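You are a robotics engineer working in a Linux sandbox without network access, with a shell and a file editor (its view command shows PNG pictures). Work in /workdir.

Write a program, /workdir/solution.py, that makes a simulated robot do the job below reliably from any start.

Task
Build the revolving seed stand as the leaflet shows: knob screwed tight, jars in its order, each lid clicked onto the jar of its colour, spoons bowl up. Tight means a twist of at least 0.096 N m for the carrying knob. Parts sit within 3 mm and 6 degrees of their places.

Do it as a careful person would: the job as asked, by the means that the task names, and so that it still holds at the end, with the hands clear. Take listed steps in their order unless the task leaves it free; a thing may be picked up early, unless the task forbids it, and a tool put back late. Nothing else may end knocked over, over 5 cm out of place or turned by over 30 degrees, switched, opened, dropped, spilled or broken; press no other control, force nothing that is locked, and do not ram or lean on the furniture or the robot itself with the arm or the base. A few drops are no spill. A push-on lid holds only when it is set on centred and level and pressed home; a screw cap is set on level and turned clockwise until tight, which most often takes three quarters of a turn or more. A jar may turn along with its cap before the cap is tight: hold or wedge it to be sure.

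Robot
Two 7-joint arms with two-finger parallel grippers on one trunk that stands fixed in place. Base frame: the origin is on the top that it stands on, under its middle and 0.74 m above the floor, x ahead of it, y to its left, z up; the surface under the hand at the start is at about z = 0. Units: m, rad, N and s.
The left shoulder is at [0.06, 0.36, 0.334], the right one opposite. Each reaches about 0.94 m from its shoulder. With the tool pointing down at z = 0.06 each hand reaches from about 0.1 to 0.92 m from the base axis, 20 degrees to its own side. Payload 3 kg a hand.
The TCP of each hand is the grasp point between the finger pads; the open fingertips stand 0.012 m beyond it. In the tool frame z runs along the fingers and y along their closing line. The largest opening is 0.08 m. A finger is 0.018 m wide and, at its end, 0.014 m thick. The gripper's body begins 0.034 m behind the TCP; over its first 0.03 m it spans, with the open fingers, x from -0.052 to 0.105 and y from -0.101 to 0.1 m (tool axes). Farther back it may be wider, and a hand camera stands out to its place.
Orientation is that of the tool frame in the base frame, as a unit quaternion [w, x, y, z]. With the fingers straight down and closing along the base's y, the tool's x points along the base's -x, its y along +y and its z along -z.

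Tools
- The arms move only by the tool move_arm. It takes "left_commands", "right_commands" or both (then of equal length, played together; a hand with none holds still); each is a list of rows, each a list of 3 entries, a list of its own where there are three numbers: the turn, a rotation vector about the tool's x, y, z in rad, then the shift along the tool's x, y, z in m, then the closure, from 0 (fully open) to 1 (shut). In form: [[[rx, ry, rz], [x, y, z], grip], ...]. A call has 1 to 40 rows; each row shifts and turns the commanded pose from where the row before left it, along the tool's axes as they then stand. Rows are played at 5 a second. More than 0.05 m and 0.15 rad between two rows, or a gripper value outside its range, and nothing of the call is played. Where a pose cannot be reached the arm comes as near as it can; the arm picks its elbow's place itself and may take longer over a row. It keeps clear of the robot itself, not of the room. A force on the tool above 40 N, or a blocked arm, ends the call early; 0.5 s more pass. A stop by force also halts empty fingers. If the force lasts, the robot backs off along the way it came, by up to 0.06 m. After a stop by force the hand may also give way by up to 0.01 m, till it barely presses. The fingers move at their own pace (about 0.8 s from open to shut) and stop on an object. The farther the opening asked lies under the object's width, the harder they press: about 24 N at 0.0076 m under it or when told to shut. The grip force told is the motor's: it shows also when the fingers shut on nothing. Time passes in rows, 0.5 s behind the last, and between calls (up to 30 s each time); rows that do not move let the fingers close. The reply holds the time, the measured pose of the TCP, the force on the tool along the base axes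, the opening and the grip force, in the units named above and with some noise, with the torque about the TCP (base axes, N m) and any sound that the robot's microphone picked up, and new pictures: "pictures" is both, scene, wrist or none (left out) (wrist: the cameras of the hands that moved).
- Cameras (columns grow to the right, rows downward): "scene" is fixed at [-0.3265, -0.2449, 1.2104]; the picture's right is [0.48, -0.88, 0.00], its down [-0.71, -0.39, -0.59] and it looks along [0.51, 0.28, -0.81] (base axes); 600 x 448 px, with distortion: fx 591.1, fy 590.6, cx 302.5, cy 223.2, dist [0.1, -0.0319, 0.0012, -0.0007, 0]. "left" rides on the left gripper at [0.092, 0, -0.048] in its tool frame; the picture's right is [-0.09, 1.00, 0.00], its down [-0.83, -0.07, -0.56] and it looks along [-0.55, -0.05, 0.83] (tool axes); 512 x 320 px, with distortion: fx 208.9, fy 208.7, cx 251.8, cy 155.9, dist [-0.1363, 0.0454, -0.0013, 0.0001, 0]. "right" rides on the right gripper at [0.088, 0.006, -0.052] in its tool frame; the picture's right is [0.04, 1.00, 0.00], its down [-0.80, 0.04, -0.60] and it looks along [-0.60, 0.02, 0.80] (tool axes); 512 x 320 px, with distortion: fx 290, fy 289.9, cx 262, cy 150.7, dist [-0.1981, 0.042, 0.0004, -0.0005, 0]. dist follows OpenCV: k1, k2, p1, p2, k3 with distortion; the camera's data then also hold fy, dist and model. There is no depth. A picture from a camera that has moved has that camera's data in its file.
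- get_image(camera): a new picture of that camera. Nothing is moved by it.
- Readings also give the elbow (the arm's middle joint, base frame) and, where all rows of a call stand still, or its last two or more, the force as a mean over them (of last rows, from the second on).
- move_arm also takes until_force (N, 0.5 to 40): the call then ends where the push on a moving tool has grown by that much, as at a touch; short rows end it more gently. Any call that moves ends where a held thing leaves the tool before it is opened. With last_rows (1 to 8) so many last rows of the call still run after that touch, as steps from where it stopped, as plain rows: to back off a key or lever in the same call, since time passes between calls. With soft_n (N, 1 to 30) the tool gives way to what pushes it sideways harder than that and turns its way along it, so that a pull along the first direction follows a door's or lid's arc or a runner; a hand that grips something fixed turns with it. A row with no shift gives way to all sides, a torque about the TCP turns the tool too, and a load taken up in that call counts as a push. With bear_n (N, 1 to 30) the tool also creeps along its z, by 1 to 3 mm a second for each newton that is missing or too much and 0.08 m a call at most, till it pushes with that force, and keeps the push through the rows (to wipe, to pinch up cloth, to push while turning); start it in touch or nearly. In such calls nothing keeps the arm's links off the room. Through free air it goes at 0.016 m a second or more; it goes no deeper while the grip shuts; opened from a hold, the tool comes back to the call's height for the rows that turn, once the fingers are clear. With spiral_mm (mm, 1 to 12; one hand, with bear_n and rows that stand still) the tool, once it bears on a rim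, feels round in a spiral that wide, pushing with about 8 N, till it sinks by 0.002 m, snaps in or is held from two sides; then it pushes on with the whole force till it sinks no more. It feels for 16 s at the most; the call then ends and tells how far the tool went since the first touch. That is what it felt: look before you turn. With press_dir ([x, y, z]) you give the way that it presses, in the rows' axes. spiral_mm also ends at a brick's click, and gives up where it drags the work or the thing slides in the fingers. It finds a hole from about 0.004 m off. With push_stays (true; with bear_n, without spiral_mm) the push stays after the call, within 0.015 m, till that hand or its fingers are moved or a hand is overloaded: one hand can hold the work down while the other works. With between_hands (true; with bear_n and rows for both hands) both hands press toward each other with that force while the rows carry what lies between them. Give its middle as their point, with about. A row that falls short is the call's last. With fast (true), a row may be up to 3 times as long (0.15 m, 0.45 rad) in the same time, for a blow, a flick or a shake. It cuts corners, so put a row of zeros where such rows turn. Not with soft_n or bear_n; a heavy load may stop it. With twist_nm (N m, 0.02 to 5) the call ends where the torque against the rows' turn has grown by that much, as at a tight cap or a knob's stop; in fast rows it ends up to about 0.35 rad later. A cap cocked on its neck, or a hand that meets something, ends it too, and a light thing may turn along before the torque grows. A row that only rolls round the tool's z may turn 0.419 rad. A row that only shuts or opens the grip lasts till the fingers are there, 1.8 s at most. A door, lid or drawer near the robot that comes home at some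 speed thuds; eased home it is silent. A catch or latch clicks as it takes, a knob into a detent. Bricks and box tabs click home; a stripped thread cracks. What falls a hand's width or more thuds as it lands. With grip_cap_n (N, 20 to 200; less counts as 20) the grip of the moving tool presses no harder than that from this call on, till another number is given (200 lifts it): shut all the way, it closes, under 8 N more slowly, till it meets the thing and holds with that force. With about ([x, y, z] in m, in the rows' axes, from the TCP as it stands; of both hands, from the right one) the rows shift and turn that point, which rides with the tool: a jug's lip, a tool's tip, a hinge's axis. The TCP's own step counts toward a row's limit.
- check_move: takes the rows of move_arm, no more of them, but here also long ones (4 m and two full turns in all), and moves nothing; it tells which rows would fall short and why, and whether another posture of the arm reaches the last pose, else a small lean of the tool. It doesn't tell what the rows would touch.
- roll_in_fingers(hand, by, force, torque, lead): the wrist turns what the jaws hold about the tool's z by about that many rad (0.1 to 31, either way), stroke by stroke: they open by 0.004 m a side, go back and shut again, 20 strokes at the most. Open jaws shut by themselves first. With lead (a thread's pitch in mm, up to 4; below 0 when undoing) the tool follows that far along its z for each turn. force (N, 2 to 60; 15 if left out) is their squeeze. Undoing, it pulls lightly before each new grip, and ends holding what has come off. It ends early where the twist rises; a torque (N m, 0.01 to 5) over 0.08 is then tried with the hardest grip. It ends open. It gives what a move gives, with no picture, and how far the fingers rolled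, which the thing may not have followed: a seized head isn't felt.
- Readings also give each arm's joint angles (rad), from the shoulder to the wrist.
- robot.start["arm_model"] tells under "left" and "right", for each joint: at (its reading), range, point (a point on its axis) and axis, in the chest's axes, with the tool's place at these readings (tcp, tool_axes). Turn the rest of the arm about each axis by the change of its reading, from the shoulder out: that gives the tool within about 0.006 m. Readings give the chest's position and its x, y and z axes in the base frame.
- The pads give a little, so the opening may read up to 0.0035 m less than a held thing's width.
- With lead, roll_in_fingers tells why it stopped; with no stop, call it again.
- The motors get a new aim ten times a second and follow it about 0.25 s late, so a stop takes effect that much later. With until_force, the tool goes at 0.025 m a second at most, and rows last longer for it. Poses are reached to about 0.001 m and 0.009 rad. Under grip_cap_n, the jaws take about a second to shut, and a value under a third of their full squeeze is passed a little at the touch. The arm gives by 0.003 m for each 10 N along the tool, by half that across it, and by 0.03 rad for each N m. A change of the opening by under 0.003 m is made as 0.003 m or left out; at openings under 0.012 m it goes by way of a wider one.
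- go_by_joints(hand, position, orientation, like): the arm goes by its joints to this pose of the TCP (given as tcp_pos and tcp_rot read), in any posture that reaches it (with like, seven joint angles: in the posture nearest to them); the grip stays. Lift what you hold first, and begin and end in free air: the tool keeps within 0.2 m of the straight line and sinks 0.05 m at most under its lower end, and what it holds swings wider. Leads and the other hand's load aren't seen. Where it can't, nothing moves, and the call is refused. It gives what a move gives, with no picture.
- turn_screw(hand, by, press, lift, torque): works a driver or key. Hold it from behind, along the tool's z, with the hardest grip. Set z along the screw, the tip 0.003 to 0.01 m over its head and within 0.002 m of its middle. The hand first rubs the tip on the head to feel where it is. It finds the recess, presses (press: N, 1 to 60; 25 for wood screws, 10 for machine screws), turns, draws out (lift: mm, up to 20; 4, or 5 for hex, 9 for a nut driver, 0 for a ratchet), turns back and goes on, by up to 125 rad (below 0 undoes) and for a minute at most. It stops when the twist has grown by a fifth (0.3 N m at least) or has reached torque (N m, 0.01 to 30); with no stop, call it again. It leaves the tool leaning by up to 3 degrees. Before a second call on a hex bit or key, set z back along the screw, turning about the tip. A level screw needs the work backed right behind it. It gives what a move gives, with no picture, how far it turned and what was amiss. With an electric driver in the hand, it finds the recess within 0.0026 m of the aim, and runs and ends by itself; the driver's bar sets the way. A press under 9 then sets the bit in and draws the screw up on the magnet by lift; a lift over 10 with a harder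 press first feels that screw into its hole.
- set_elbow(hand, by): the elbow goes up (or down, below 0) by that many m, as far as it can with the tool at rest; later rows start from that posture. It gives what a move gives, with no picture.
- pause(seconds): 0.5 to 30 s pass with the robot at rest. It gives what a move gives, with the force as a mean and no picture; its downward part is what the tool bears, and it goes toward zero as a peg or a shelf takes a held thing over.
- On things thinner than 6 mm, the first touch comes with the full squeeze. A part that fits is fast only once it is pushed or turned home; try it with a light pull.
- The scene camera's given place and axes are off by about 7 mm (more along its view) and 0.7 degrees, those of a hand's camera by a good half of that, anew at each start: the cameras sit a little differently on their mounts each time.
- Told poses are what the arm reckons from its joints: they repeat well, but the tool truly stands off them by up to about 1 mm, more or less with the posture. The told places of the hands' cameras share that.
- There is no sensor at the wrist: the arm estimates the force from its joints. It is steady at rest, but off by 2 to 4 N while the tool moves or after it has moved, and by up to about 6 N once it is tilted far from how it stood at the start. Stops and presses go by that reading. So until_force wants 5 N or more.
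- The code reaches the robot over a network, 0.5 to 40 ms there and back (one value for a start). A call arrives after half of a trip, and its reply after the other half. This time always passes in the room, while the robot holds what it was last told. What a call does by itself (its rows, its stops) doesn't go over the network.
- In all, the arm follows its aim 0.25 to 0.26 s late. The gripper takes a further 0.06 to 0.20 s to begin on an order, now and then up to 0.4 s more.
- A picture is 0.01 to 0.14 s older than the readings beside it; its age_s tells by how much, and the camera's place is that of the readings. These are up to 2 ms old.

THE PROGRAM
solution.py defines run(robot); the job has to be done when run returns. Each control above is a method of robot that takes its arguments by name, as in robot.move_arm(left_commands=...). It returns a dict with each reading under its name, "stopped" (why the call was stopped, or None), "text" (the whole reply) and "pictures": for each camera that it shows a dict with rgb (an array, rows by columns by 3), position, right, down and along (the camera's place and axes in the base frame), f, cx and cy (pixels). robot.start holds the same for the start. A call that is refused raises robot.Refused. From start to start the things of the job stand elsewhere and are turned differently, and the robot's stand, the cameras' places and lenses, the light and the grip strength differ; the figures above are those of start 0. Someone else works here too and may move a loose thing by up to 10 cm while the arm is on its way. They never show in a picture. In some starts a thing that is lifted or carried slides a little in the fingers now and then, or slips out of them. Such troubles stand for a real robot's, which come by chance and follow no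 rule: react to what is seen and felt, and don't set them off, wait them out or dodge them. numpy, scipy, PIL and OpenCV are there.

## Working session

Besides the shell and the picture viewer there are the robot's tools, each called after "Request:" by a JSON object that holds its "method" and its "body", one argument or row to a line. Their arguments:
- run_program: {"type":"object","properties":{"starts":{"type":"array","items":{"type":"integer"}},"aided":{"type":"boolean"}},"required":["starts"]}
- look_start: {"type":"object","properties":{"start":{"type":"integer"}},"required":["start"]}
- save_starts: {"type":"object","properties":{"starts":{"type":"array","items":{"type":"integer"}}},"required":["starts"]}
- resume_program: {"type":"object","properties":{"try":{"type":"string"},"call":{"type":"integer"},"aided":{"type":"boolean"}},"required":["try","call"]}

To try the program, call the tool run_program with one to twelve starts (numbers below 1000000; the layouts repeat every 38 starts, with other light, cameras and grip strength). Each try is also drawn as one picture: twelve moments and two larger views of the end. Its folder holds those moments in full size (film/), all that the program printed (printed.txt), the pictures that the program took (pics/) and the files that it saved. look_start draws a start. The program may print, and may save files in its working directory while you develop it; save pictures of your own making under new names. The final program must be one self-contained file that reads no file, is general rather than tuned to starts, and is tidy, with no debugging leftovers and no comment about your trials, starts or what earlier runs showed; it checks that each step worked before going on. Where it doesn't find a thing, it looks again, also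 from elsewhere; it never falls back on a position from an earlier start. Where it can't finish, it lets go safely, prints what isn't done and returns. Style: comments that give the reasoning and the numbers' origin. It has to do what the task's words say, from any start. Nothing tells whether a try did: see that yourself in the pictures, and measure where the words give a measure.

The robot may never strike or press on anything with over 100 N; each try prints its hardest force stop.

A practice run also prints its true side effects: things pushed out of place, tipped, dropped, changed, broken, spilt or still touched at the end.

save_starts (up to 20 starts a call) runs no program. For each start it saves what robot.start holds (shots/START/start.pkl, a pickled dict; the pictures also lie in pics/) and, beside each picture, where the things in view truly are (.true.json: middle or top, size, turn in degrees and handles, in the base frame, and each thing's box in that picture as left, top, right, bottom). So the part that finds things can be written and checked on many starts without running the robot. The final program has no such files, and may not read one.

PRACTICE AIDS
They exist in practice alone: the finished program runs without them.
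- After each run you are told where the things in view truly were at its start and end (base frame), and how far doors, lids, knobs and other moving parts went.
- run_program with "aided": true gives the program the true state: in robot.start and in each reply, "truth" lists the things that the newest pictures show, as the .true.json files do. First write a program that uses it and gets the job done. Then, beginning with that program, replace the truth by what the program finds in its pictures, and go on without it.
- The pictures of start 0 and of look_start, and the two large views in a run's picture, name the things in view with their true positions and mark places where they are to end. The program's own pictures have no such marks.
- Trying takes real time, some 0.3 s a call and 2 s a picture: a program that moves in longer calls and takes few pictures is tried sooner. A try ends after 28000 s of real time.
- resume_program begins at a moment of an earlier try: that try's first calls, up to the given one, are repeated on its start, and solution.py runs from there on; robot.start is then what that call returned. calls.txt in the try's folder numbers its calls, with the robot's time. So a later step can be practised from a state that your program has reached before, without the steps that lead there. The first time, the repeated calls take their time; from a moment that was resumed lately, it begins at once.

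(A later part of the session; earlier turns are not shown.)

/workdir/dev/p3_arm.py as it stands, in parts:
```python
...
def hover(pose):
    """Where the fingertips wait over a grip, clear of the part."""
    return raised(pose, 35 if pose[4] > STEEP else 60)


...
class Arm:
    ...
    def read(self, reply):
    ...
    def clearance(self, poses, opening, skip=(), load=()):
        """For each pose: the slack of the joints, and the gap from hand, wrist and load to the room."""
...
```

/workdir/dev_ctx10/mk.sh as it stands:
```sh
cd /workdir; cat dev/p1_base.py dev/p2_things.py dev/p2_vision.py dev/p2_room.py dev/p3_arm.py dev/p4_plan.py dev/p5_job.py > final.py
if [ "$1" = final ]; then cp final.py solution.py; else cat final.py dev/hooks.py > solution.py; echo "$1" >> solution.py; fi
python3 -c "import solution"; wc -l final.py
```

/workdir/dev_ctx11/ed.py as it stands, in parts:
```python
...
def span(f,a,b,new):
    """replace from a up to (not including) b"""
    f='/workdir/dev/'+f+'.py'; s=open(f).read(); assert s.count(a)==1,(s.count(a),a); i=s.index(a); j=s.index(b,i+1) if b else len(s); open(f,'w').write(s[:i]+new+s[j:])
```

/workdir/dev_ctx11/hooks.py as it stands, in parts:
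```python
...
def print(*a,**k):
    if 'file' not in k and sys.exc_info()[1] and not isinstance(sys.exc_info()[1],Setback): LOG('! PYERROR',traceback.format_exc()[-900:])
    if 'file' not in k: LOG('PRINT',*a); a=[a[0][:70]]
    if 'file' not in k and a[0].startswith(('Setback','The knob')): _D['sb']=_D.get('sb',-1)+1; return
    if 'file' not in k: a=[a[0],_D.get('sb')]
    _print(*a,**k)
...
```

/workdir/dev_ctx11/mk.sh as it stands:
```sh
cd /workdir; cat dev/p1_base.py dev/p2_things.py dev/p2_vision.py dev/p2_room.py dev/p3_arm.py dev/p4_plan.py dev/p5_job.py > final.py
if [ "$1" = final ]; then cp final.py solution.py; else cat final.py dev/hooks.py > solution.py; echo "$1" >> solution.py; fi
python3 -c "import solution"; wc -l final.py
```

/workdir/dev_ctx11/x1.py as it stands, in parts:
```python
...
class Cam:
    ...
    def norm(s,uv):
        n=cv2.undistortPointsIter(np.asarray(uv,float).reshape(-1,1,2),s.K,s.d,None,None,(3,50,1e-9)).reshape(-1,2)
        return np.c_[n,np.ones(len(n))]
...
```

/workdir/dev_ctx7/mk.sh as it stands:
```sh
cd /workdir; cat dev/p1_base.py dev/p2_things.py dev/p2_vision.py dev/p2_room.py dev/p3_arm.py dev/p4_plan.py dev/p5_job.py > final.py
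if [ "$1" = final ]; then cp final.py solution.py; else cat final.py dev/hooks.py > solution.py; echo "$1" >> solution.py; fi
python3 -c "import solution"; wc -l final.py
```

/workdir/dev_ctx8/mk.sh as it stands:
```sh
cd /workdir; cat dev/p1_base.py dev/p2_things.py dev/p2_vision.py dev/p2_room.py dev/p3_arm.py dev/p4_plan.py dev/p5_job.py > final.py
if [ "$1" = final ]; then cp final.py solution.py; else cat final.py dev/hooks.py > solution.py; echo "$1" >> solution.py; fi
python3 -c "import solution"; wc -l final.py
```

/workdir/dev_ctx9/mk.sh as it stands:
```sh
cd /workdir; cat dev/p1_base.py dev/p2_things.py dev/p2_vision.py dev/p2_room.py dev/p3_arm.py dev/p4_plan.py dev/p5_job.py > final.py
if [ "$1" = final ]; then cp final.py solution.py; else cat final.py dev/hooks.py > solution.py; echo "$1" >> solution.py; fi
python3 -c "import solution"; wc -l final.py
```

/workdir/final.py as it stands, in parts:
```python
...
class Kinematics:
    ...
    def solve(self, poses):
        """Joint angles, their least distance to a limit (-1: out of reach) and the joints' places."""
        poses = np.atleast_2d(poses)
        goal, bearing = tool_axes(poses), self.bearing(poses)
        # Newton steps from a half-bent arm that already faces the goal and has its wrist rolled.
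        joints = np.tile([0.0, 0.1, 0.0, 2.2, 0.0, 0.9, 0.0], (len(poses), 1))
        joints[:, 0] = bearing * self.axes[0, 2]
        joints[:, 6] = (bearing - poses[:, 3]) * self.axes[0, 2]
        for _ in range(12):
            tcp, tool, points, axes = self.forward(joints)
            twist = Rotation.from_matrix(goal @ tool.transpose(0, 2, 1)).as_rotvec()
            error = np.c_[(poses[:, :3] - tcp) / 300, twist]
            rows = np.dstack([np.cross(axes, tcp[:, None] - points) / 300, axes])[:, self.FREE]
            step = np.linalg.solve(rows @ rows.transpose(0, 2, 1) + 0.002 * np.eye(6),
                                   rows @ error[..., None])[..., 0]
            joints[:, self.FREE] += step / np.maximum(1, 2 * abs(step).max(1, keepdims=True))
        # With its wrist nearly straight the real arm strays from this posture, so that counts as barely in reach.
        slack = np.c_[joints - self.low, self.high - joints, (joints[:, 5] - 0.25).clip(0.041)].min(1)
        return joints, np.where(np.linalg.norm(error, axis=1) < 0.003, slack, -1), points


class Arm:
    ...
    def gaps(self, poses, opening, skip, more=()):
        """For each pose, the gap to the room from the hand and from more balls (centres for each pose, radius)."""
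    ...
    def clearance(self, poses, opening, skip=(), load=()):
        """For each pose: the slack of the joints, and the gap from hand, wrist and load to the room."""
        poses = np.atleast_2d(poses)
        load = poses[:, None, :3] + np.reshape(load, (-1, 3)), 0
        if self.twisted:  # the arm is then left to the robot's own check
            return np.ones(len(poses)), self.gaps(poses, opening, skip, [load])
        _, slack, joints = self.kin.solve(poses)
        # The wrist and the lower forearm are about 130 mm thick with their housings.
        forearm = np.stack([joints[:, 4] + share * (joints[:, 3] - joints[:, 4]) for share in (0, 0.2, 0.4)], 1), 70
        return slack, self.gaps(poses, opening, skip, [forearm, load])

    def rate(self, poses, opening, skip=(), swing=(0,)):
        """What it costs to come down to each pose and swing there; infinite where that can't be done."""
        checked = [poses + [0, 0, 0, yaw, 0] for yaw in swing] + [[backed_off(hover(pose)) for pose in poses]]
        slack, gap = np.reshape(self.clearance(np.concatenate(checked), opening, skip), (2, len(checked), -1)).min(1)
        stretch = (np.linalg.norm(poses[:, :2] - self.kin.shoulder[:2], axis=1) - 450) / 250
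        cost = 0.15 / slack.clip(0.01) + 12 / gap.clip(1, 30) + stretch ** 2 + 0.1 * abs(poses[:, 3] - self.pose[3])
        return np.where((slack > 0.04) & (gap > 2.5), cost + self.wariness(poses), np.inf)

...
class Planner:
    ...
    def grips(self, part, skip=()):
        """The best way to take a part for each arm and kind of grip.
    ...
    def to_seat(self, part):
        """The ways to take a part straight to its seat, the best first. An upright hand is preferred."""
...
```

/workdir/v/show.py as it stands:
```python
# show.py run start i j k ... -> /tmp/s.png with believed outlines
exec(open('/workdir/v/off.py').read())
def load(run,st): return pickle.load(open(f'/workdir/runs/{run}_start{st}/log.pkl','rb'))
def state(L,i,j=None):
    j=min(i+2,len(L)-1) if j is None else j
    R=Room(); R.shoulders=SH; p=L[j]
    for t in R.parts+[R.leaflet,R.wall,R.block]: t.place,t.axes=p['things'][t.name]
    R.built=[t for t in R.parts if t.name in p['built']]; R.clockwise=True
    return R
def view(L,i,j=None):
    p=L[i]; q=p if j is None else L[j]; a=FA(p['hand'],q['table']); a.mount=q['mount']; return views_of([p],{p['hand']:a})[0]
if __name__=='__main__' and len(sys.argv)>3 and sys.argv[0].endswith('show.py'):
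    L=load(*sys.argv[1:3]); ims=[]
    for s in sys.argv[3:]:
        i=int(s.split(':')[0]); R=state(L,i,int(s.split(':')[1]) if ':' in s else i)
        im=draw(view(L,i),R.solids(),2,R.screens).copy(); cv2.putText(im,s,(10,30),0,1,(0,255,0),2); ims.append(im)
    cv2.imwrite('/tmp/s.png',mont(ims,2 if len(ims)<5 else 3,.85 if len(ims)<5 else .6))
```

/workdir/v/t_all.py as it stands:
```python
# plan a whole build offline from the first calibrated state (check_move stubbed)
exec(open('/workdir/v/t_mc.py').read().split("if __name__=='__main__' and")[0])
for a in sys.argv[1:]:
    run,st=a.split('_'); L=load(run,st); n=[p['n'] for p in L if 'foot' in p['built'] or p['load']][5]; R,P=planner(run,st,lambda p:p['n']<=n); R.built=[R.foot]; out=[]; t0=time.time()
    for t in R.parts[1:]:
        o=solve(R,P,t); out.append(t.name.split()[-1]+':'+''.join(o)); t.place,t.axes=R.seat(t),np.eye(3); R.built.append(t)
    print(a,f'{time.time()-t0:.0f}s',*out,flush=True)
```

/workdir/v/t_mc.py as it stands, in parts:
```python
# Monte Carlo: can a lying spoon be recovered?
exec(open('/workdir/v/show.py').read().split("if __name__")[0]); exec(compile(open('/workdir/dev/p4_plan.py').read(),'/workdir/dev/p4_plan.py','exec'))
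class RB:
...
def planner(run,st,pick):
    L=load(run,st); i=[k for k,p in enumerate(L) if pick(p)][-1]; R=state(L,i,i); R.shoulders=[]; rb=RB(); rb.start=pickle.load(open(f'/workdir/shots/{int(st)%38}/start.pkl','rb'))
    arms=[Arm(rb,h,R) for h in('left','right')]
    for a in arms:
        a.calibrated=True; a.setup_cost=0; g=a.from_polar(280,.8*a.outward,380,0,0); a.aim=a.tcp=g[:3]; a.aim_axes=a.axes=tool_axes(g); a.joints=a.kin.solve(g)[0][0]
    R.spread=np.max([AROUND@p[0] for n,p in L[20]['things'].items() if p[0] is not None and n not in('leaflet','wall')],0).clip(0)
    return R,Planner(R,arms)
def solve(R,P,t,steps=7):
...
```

View /workdir/runs/054_start78/film.png

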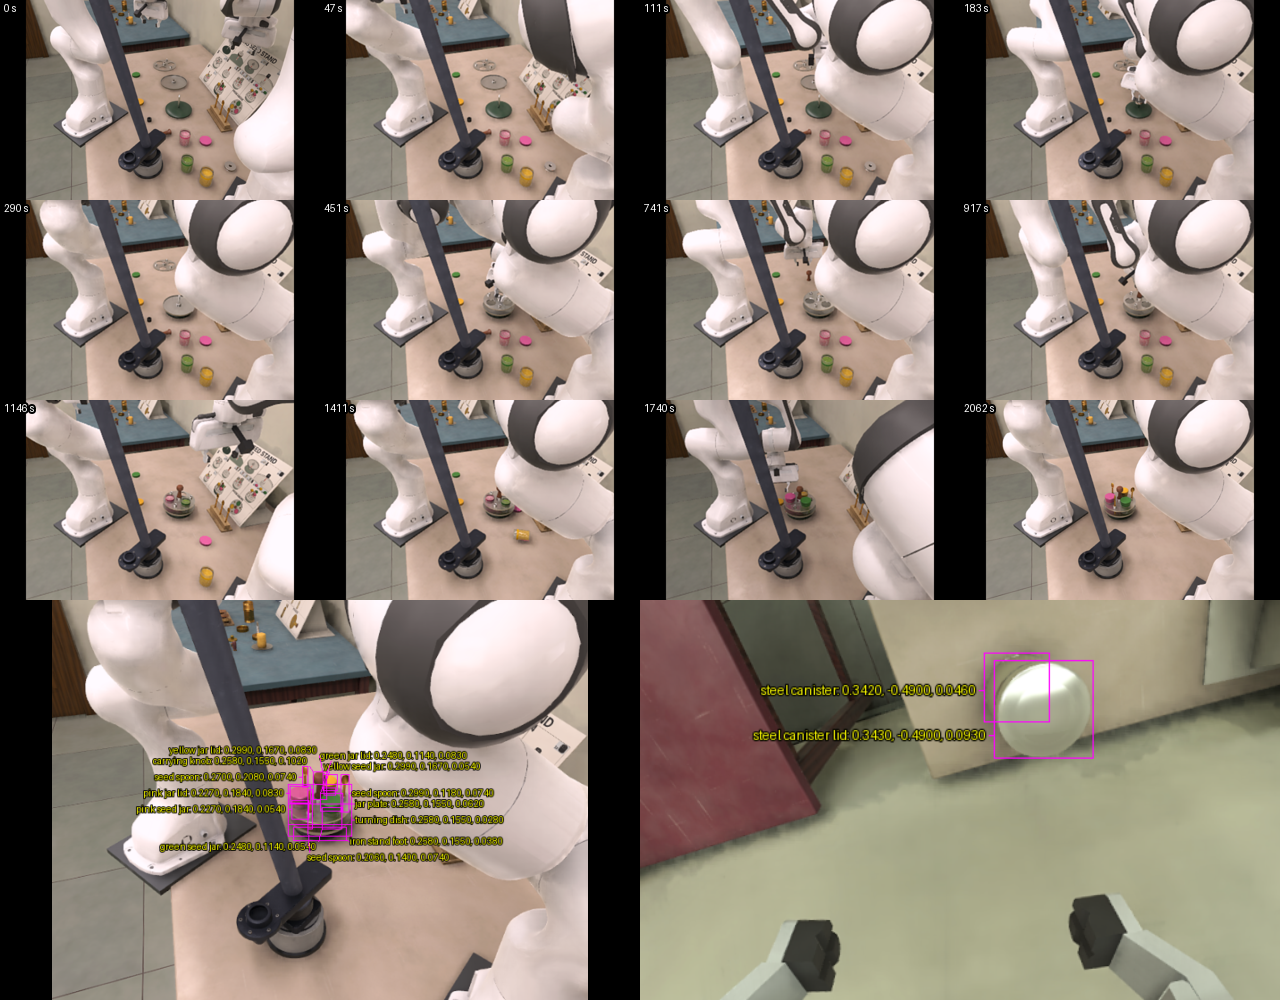

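```bash
cd /workdir; ls runs/054_start78/film | head -14 | tr '\n' ' '; python3 - <<'E'
import cv2,glob,numpy as np
a=sorted(glob.glob('/workdir/runs/054_start78/film/*')); b=sorted(glob.glob('/workdir/runs/052_start71/film/*')); c=sorted(glob.glob('/workdir/runs/052_start66/film/*'))
ims=[cv2.resize(cv2.imread(f),(600,448)) for f in (a[7],b[7],c[10],b[3])]
cv2.imwrite('/tmp/s.png',np.vstack([np.hstack(ims[:2]),np.hstack(ims[2:])]))
E
```

```text
00_0s.png 01_47s.png 02_111s.png 03_183s.png 04_290s.png 05_451s.png 06_741s.png 07_917s.png 08_1146s.png 09_1411s.png 10_1740s.png 11_2062s.png 
```

View /tmp/s.png

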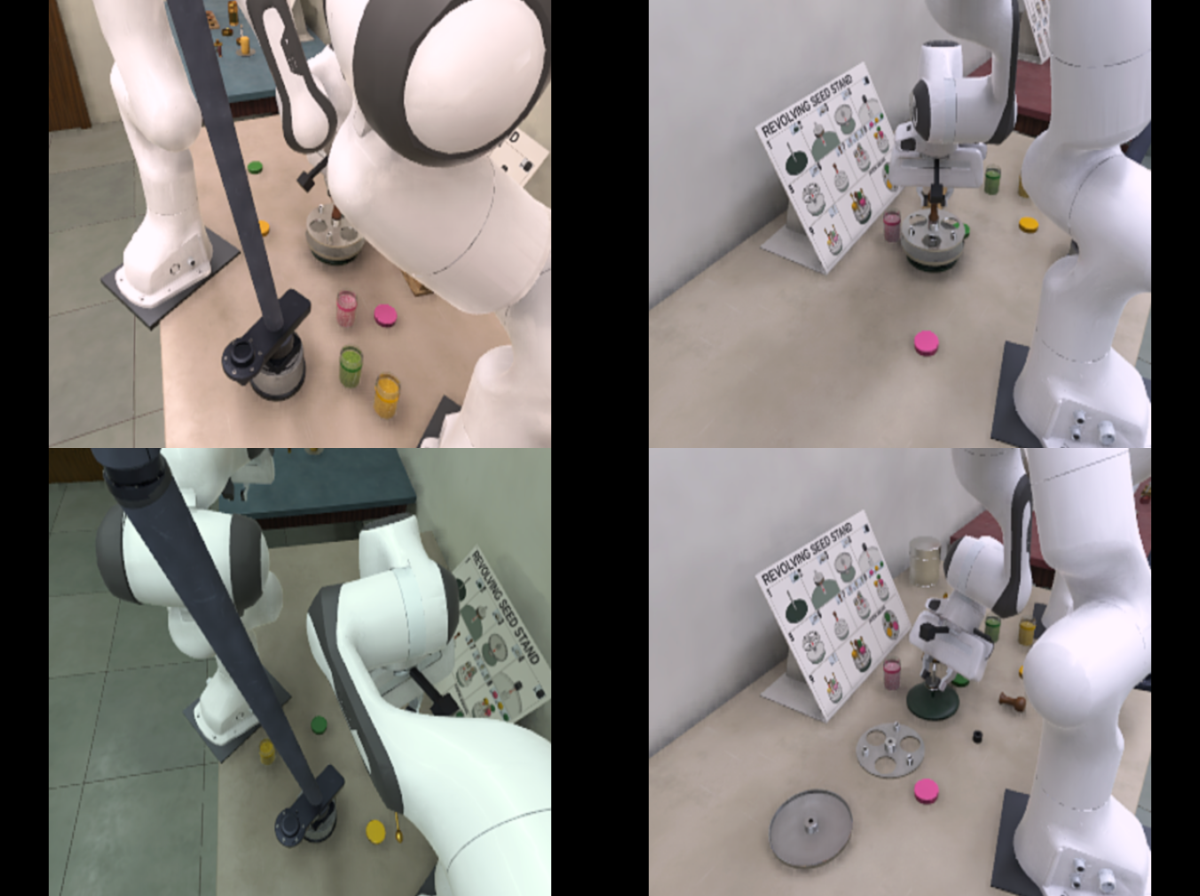

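```bash
cd /workdir; python3 - <<'E'
import sys; sys.path.insert(0,'/workdir/dev'); from ed import *
sub('p3_arm','''(-1: out of reach) and the joints' places."""''','''(-1: out of reach) and points along the lower forearm."""''')
sub('p3_arm','''        return joints, np.where(np.linalg.norm(error, axis=1) < 0.003, slack, -1), points
''','''        # At the wrist, the forearm's housing stands out toward the other arm.
        elbow, wrist, inward = points[:, 3], points[:, 4], -axes[:, 5] * np.sign(self.axes[5, 1] * self.shoulder[1])
        forearm = [wrist + 75 * inward] + [wrist + share * (elbow - wrist) for share in (0, 0.2, 0.4)]
        return joints, np.where(np.linalg.norm(error, axis=1) < 0.003, slack, -1), np.stack(forearm, 1)
''')
span('p3_arm','''        _, slack, joints = self.kin.solve(poses)''','''    def rate(self''','''        _, slack, forearm = self.kin.solve(poses)
        return slack, self.gaps(poses, opening, skip, [(forearm, 70), load])  # it is about 130 mm thick

''')
E
grep -n "solve(" dev/p*.py | cut -c1-110; sh dev/mk.sh; awk 'length>120' final.py; (OMP_NUM_THREADS=1 timeout 550 python3 v/t_all.py 054_66 054_70 054_78 054_85 054_86 054_87 054_88 054_89 054_90 054_91 053_76 053_77 053_79 053_80 053_81 053_82 053_83 > /tmp/a.txt 2>&1 & OMP_NUM_THREADS=1 timeout 550 python3 v/t_all.py 052_54 052_65 052_67 052_68 052_69 052_72 052_73 052_74 052_75 051_56 051_57 051_58 051_59 051_61 051_62 051_63 051_64 050_55 050_60 > /tmp/b.txt 2>&1; wait); cat /tmp/a.txt /tmp/b.txt | sed -E 's/ [a-z0-9]+:S-?[0-9.]+//g' | cut -c1-150
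```

```text
dev/p2_vision.py:238:        steps = np.linalg.solve(normal_matrix, pull)
dev/p3_arm.py:71:    def solve(self, poses):
dev/p3_arm.py:84:            step = np.linalg.solve(rows @ rows.transpose(0, 2, 1) + 0.002 * np.eye(6),
dev/p3_arm.py:271:        _, slack, forearm = self.kin.solve(poses)
dev/p3_arm.py:386:        return apart(pose, self.aim) < 20 and abs(self.joints - self.kin.solve(pose)[0][0]).
dev/p3_arm.py:389:        return self.by_joints(pose, like=self.kin.solve(pose)[0][0].tolist()) and self.in_us
2127 final.py
054_66 77s bearing:r0.4S0.7 knob:r0.6S0.0
054_70 33s knob:r0.6r-0.5S0.0 lid:r0.7S0.0
054_78 34s knob:r0.4r0.9S0.0
054_85 18s knob:r0.4yellow jarr0.4r0.6S0.0
054_86 29s knob:M0.0footr0.0r-0.5S0.0
054_87 13s bearing:r1.0S0.7 knob:r-0.5S0.0
054_88 12s knob:r-0.5S0.0
054_89 16s knob:r0.6S0.0 jar:r0.4S0.7 1:M0.0knobS1.0
054_90 17s knob:r0.9r0.8S0.0 lid:r0.4S0.4
054_91 13s bearing:r1.0S0.7 knob:r-0.5S0.0
053_76 12s bearing:r1.0S0.7 knob:r0.8S0.0
053_77 14s knob:r0.4r-0.5S0.0
Traceback (most recent call last):
  File "/workdir/v/t_all.py", line 6, in <module>
    o=solve(R,P,t); out.append(t.name.split()[-1]+':'+''.join(o)); t.place,t.axes=R.seat(t),np.eye(3); R.built.append(t)
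  File "<string>", line 21, in solve
  File "/workdir/dev/p4_plan.py", line 31, in carried
    rotation = tool_axes(pose) @ tool_axes(self.pick).T
               ~~~~~~~~~^^^^^^
  File "/workdir/dev/p1_base.py", line 58, in tool_axes
    return Rotation.from_euler("ZY", np.asarray(poses)[..., 3:] + [0, np.pi]).as_matrix()
                                     ~~~~~~~~~~~~~~~~~^^^^^^^^^
IndexError: too many indices for array: array is 0-dimensional, but 1 were indexed
052_54 17s knob:r0.6r-0.5S0.0
052_65 12s knob:r0.6S0.0
052_67 15s knob:r0.4r0.8S0.0
Traceback (most recent call last):
  File "/workdir/v/t_all.py", line 6, in <module>
    o=solve(R,P,t); out.append(t.name.split()[-1]+':'+''.join(o)); t.place,t.axes=R.seat(t),np.eye(3); R.built.append(t)
  File "<string>", line 15, in solve
  File "/workdir/dev/p4_plan.py", line 337, in ways
    yield from own_ways()
               ~~~~~~~~^^
  File "/workdir/dev/p4_plan.py", line 335, in own_ways
    return itertools.chain(self.to_seat(part) if next_up else (), self.relays(part, next_up))
                           ~~~~~~~~~~~~^^^^^^
  File "/workdir/dev/p4_plan.py", line 181, in to_seat
    for way in self.grips(part) if part.shape is SPOON or part.upright and not part.propped else ():
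                                                                               ^^^^^^^^^^^^
  File "/workdir/dev/p2_things.py", line 177, in propped
    return abs(self.tilt - tilt) > SLANT or abs(self.place[2] - lift) > 2.5
                                                ~~~~~~~~~~^^^
TypeError: 'NoneType' object is not subscriptable
```

```bash
cd /workdir; python3 - <<'E'
s=open('v/t_all.py').read()
s=s.replace("o=solve(R,P,t); out","o=['T']\n        with suppress(Exception): o=solve(R,P,t)\n        out")
open('v/t_all.py','w').write(s)
E
(OMP_NUM_THREADS=1 timeout 550 python3 v/t_all.py 053_79 053_80 053_81 053_82 053_83 051_61 051_62 051_63 051_64 050_55 050_60 > /tmp/a.txt 2>&1 & OMP_NUM_THREADS=1 timeout 550 python3 v/t_all.py 052_68 052_69 052_72 052_73 052_74 052_75 051_56 051_57 051_58 051_59  > /tmp/b.txt 2>&1; wait); cat /tmp/a.txt /tmp/b.txt | sed -E 's/ [a-z0-9]+:S-?[0-9.]+//g' | cut -c1-150; grep -h "take ===" runs/053_start79/log.txt | head -3 | sed -E 's/  */ /g'
```

```text
053_79 22s bearing:r1.0S0.7 dish:T knob:r0.6r0.6S0.0
053_80 13s knob:r0.0r0.8S0.0
053_81 13s knob:r0.4r-0.5S0.0
053_82 12s bearing:r1.0S0.7 knob:r0.8S0.0
053_83 18s knob:r0.8r0.8S0.0
051_61 18s sleeve:r0.9S0.7 knob:r0.6r-0.5S0.0
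051_62 25s bearing:r0.8S0.7 knob:r0.0yellow jarr0.4r-0.5S0.0
051_63 15s knob:r0.4r-0.5S0.0
051_64 17s knob:r0.0r-0.5S0.0
050_55 18s dish:T knob:r0.4r0.6S0.0
050_60 16s knob:r0.4r0.8S0.0
052_68 12s bearing:T knob:r0.6S0.0
052_69 18s knob:r0.4r0.8S0.0 lid:r0.8S0.4
052_72 14s bearing:r1.0S0.7 knob:r0.8S0.0
052_73 16s knob:r0.8r0.8S0.0 lid:r0.8S0.4
052_74 16s knob:r0.4r0.8S0.0
052_75 13s bearing:r1.0S0.7 knob:r0.8S0.0
051_56 33s bearing:M0.0footFAIL knob:r0.9r0.8S0.0 lid:r0.4S0.4
051_57 17s knob:r0.0r-0.5S0.0 lid:d0.0S0.4
051_58 12s knob:r-0.5S0.0
051_59 13s knob:r-0.5S0.0
 86 113.3 > take === sleeve left [447.1 252.6 15.9 0.5 0.4] -> [ 366. -102. 15.9 -0.3 0.4] seat=False
 205 170.6 > take === bearing left [192.9 287.7 16.5 -0.5 0.7] -> [346. 222.4 32.8 0. 0.7] seat=True
 288 271.9 > take === dish left [156.1 511.3 20. 0.2 0.7] -> [346.8 222.7 46.4 0. 0.7] seat=True
```

```bash
cd /workdir; sed -i 's/wrist + 75 \* inward/wrist + 0 * inward/' dev/p3_arm.py; OMP_NUM_THREADS=1 python3 v/t_all.py 053_79 050_55 051_56 054_66 2>&1 | sed -E 's/ [a-z0-9]+:S-?[0-9.]+//g' | cut -c1-150; sed -i 's/wrist + 0 \* inward/wrist + 75 * inward/' dev/p3_arm.py; head -5 v/off.py | cut -c1-200
```

```text
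053_79 21s bearing:r1.0S0.7 dish:T knob:r0.6r0.6S0.0
050_55 18s dish:T knob:r0.4r0.6S0.0
051_56 34s bearing:M0.0footFAIL knob:r0.9r0.8S0.0 lid:r0.4S0.4
054_66 61s bearing:r0.4S0.7 knob:r0.6S0.0
import pickle,time,sys,os
sys.path.insert(0,'/workdir/v')
for f in ('p1_base','p2_things','p2_vision','p2_room','p3_arm'): exec(compile(open(f'/workdir/dev/{f}.py').read(),f'/workdir/dev/{f}.py','exec'))
from mont import mont
np.set_printoptions(precision=2,suppress=True,linewidth=200)
```

```bash
cd /workdir; for s in 91 87 66; do grep -h "take ===" runs/054_start$s/log.txt | head -3 | sed -E 's/  */ /g'; done; cat > v/t_x.py <<'E'
exec(open('/workdir/v/t_mc.py').read().split("if __name__=='__main__' and")[0])
for run,st,n in(('053','79',286),('051','56',0)):
    if not n: n=int([l for l in open(f'/workdir/runs/{run}_start{st}/log.txt') if '===' in l and 'bearing' in l][0].split()[0])+3
    R,P=planner(run,st,lambda p:p['n']<=n); t=R.next_part; print(t.name,t.place.round(),[(w.arm.side,w.pick.round(1)) for w in P.to_seat(t)][:2],len(list(P.grips(t))))
E
OMP_NUM_THREADS=1 python3 v/t_x.py; grep -h "take ===" runs/051_start56/log.txt | head -3 | sed -E 's/  */ /g'
```

```text
 129 118.1 > take === knob left [474.5 166.2 15.9 -0.3 0.4] -> [486. 222. 15.9 0. 0.4] seat=False
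 180 170.6 > take === bearing left [250.4 24.1 16.5 -0.3 0.7] -> [424.6 44.4 32.8 -2.6 0.7] seat=True
 266 270.2 > take === dish left [362.6 293.9 19.9 0.3 0.7] -> [424.9 44.5 46.4 0.5 0.7] seat=True
 156 121.7 > take === knob right [459.3 108.3 15.2 0. 0. ] -> [ 300. -147. 15.2 1.3 0. ] seat=False
 200 185.0 > take === bearing right [278.8 36.3 16.4 1.8 0.7] -> [330.7 189.1 32.8 0. 0.7] seat=True
 315 339.4 > take === dish left [298.1 669.6 20. -1.3 0.7] -> [330.6 189.6 46.4 -0.3 0.7] seat=True
 121 120.0 > take === bearing right [373.7 -14.8 15.9 1.8 0.4] -> [393. -33. 15.9 2.1 0.4] seat=False
 230 251.4 > take === bearing left [393.8 -35.4 13.5 -0.5 0. ] -> [411. -15. 13.5 -0.5 0. ] seat=False
 273 318.5 > take === bearing left [410.5 -13.4 16.5 -3.4 0.7] -> [319. 106.9 32.8 0. 0.7] seat=True
dish [156. 511.   0.] [] 0
bearing [ 612. -393.   -0.] [] 0
 100 107.5 > take === bearing right [ 612.2 -393.2 15.9 -0.8 0.4] -> [294. 84. 15.9 0.5 0.4] seat=False
 156 185.1 > take === bearing right [293.9 83.9 16.4 0.3 0.7] -> [ 279.6 -172.4 32.8 0.3 0.7] seat=True
 247 277.3 > take === dish right [175.7 190.9 20. -0.5 0.7] -> [ 280. -172.4 46.4 0.5 0.7] seat=True
```

```bash
cd /workdir; python3 - <<'E'
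s=open('v/t_mc.py').read()
s=s.replace("    return R,Planner(R,arms)","    R.spread=L[i].get('spread',R.spread)\n    return R,Planner(R,arms)")
open('v/t_mc.py','w').write(s)
E
cat >> v/t_x.py <<'E'
    a=P.arms[st=='56']; p=np.array([[156.1,511.3,20.,y,0.72] for y in np.arange(0,.6,.09)] if st=='79' else [[612.2,-393.2,15.9,-0.8,0.36]]); print(a.clearance(p,33,[t]),a.clearance([hover(q) for q in p],33,[t]))
E
OMP_NUM_THREADS=1 python3 v/t_x.py
```

```text
dish [156. 511.   0.] [('left', array([156.1, 511.3,  20. ,   0.2,   0.7]))] 1
(array([0.11, 0.12, 0.13, 0.14, 0.14, 0.15, 0.16]), array([ 6.15,  3.89,  2.48,  1.94,  2.04,  1.15, -4.4 ])) (array([0.02, 0.04, 0.06, 0.07, 0.08, 0.09, 0.1 ]), array([9.67, 7.73, 6.56, 6.11, 6.2 , 6.14, 6.03]))
bearing [ 612. -393.   -0.] [] 3
(array([0.58]), array([6.8])) (array([0.68]), array([10.63]))
```

```bash
cd /workdir; sh dev/mk.sh final; cmp final.py solution.py; awk 'length>120' solution.py; grep -n -i "truth\|debug\|open(\|pickle\|trial run\|earlier run\|start [0-9]\|run [0-9]\|TODO" solution.py; python3 -m pyflakes solution.py 2>&1 | head; sed -n 1,75p solution.py
```

```text
2127 final.py
python3.13: No module named pyflakes
"""Build the revolving seed stand with two arms and their hand cameras.

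Lengths are in mm and angles in rad; they are converted to metres only where the robot is
called. A hand pose is (x, y, z, yaw, lean): with yaw and lean 0 the fingers point down and the
camera is on the robot's side, and a positive lean swings the camera up, about the closing line.
"""
import itertools
import re
from contextlib import contextmanager, suppress
from copy import copy
from dataclasses import dataclass, field, replace
from functools import cached_property

import cv2
import numpy as np
from scipy.ndimage import gaussian_filter1d
from scipy.spatial.transform import Rotation

UP = np.array([0.0, 0.0, 1.0])


class Setback(Exception):
    """A step did not work out; the caller looks again and retries."""


class NoWay(Setback):
    """A pose can't be reached; nothing has moved."""


def heading(angle):
    """Level unit vector(s) at these angles from the base's x."""
    return np.stack([np.cos(angle), np.sin(angle), np.zeros_like(angle, float)], -1)


def wrap(angle, period=2 * np.pi):
    return (angle + period / 2) % period - period / 2


def unit(vectors):
    return vectors / (np.linalg.norm(vectors, axis=-1, keepdims=True) + 1e-12)


def apart(a, b):
    """Distance between two places, seen from above."""
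    return float(np.hypot(a[0] - b[0], a[1] - b[1]))


def turn(rotation_vector):
    return Rotation.from_rotvec(rotation_vector).as_matrix()


def turn_between(axes_from, axes_to):
    """Rotation vector, in the first axes, that leads to the second."""
    return Rotation.from_matrix(axes_from.T @ axes_to).as_rotvec()


def tool_axes(poses):
    return Rotation.from_euler("ZY", np.asarray(poses)[..., 3:] + [0, np.pi]).as_matrix()


def at_height(pose, z):
    return np.r_[pose[:2], z, pose[3:]]


def raised(pose, by):
    return at_height(pose, pose[2] + by)



# ---------------------------------------------------------------------------------------------
# The things
# ---------------------------------------------------------------------------------------------

AROUND = heading(np.arange(48) * np.pi / 24)
THIRDS = np.arange(3) * 2 * np.pi / 3
```

```bash
cd /workdir; cat dev/mk.sh; python3 - <<'E'
import re,glob,ast
for f in sorted(glob.glob('/workdir/dev/p[1-5]*.py')):
    s=open(f).read(); t=re.sub(r'\n{4,}','\n\n\n',s).rstrip('\n')+'\n'
    if t!=s: open(f,'w').write(t); print('trimmed',f)
E
sh dev/mk.sh final; python3 - <<'E'
import re,ast,collections
s=open('/workdir/solution.py').read(); print(len(re.findall(r'\n{4,}',s)), len(re.findall(r' +\n',s)))
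T=ast.parse(s); words=collections.Counter(re.findall(r'[A-Za-z_]\w*',s))
names={n.name for n in ast.walk(T) if isinstance(n,(ast.FunctionDef,ast.ClassDef))}|{n.id for n in ast.walk(T) if isinstance(n,ast.Name) and isinstance(n.ctx,ast.Store)}|{n.attr for n in ast.walk(T) if isinstance(n,ast.Attribute) and isinstance(n.ctx,ast.Store)}|{a.asname or a.name for n in ast.walk(T) if isinstance(n,(ast.Import,ast.ImportFrom)) for a in n.names}
print([n for n in names if words[n]<2])
E
```

```text
cd /workdir; cat dev/p1_base.py dev/p2_things.py dev/p2_vision.py dev/p2_room.py dev/p3_arm.py dev/p4_plan.py dev/p5_job.py > final.py
if [ "$1" = final ]; then cp final.py solution.py; else cat final.py dev/hooks.py > solution.py; echo "$1" >> solution.py; fi
python3 -c "import solution"; wc -l final.py
trimmed /workdir/dev/p1_base.py
2126 final.py
0 0
[]
```

```bash
cd /workdir && wc -l solution.py && grep -n "truth\|hook" solution.py | head; python3 -c "import ast;ast.parse(open('solution.py').read())" && echo ok; cmp solution.py dev/final.py 2>&1 | head -1; ls
```

```text
2126 solution.py
ok
cmp: dev/final.py: No such file or directory
dev
dev_ctx10
dev_ctx11
dev_ctx4
dev_ctx5
dev_ctx6
dev_ctx7
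dev_ctx8
dev_ctx9
final.py
pics
runs
shots
solution.py
start0
v
```

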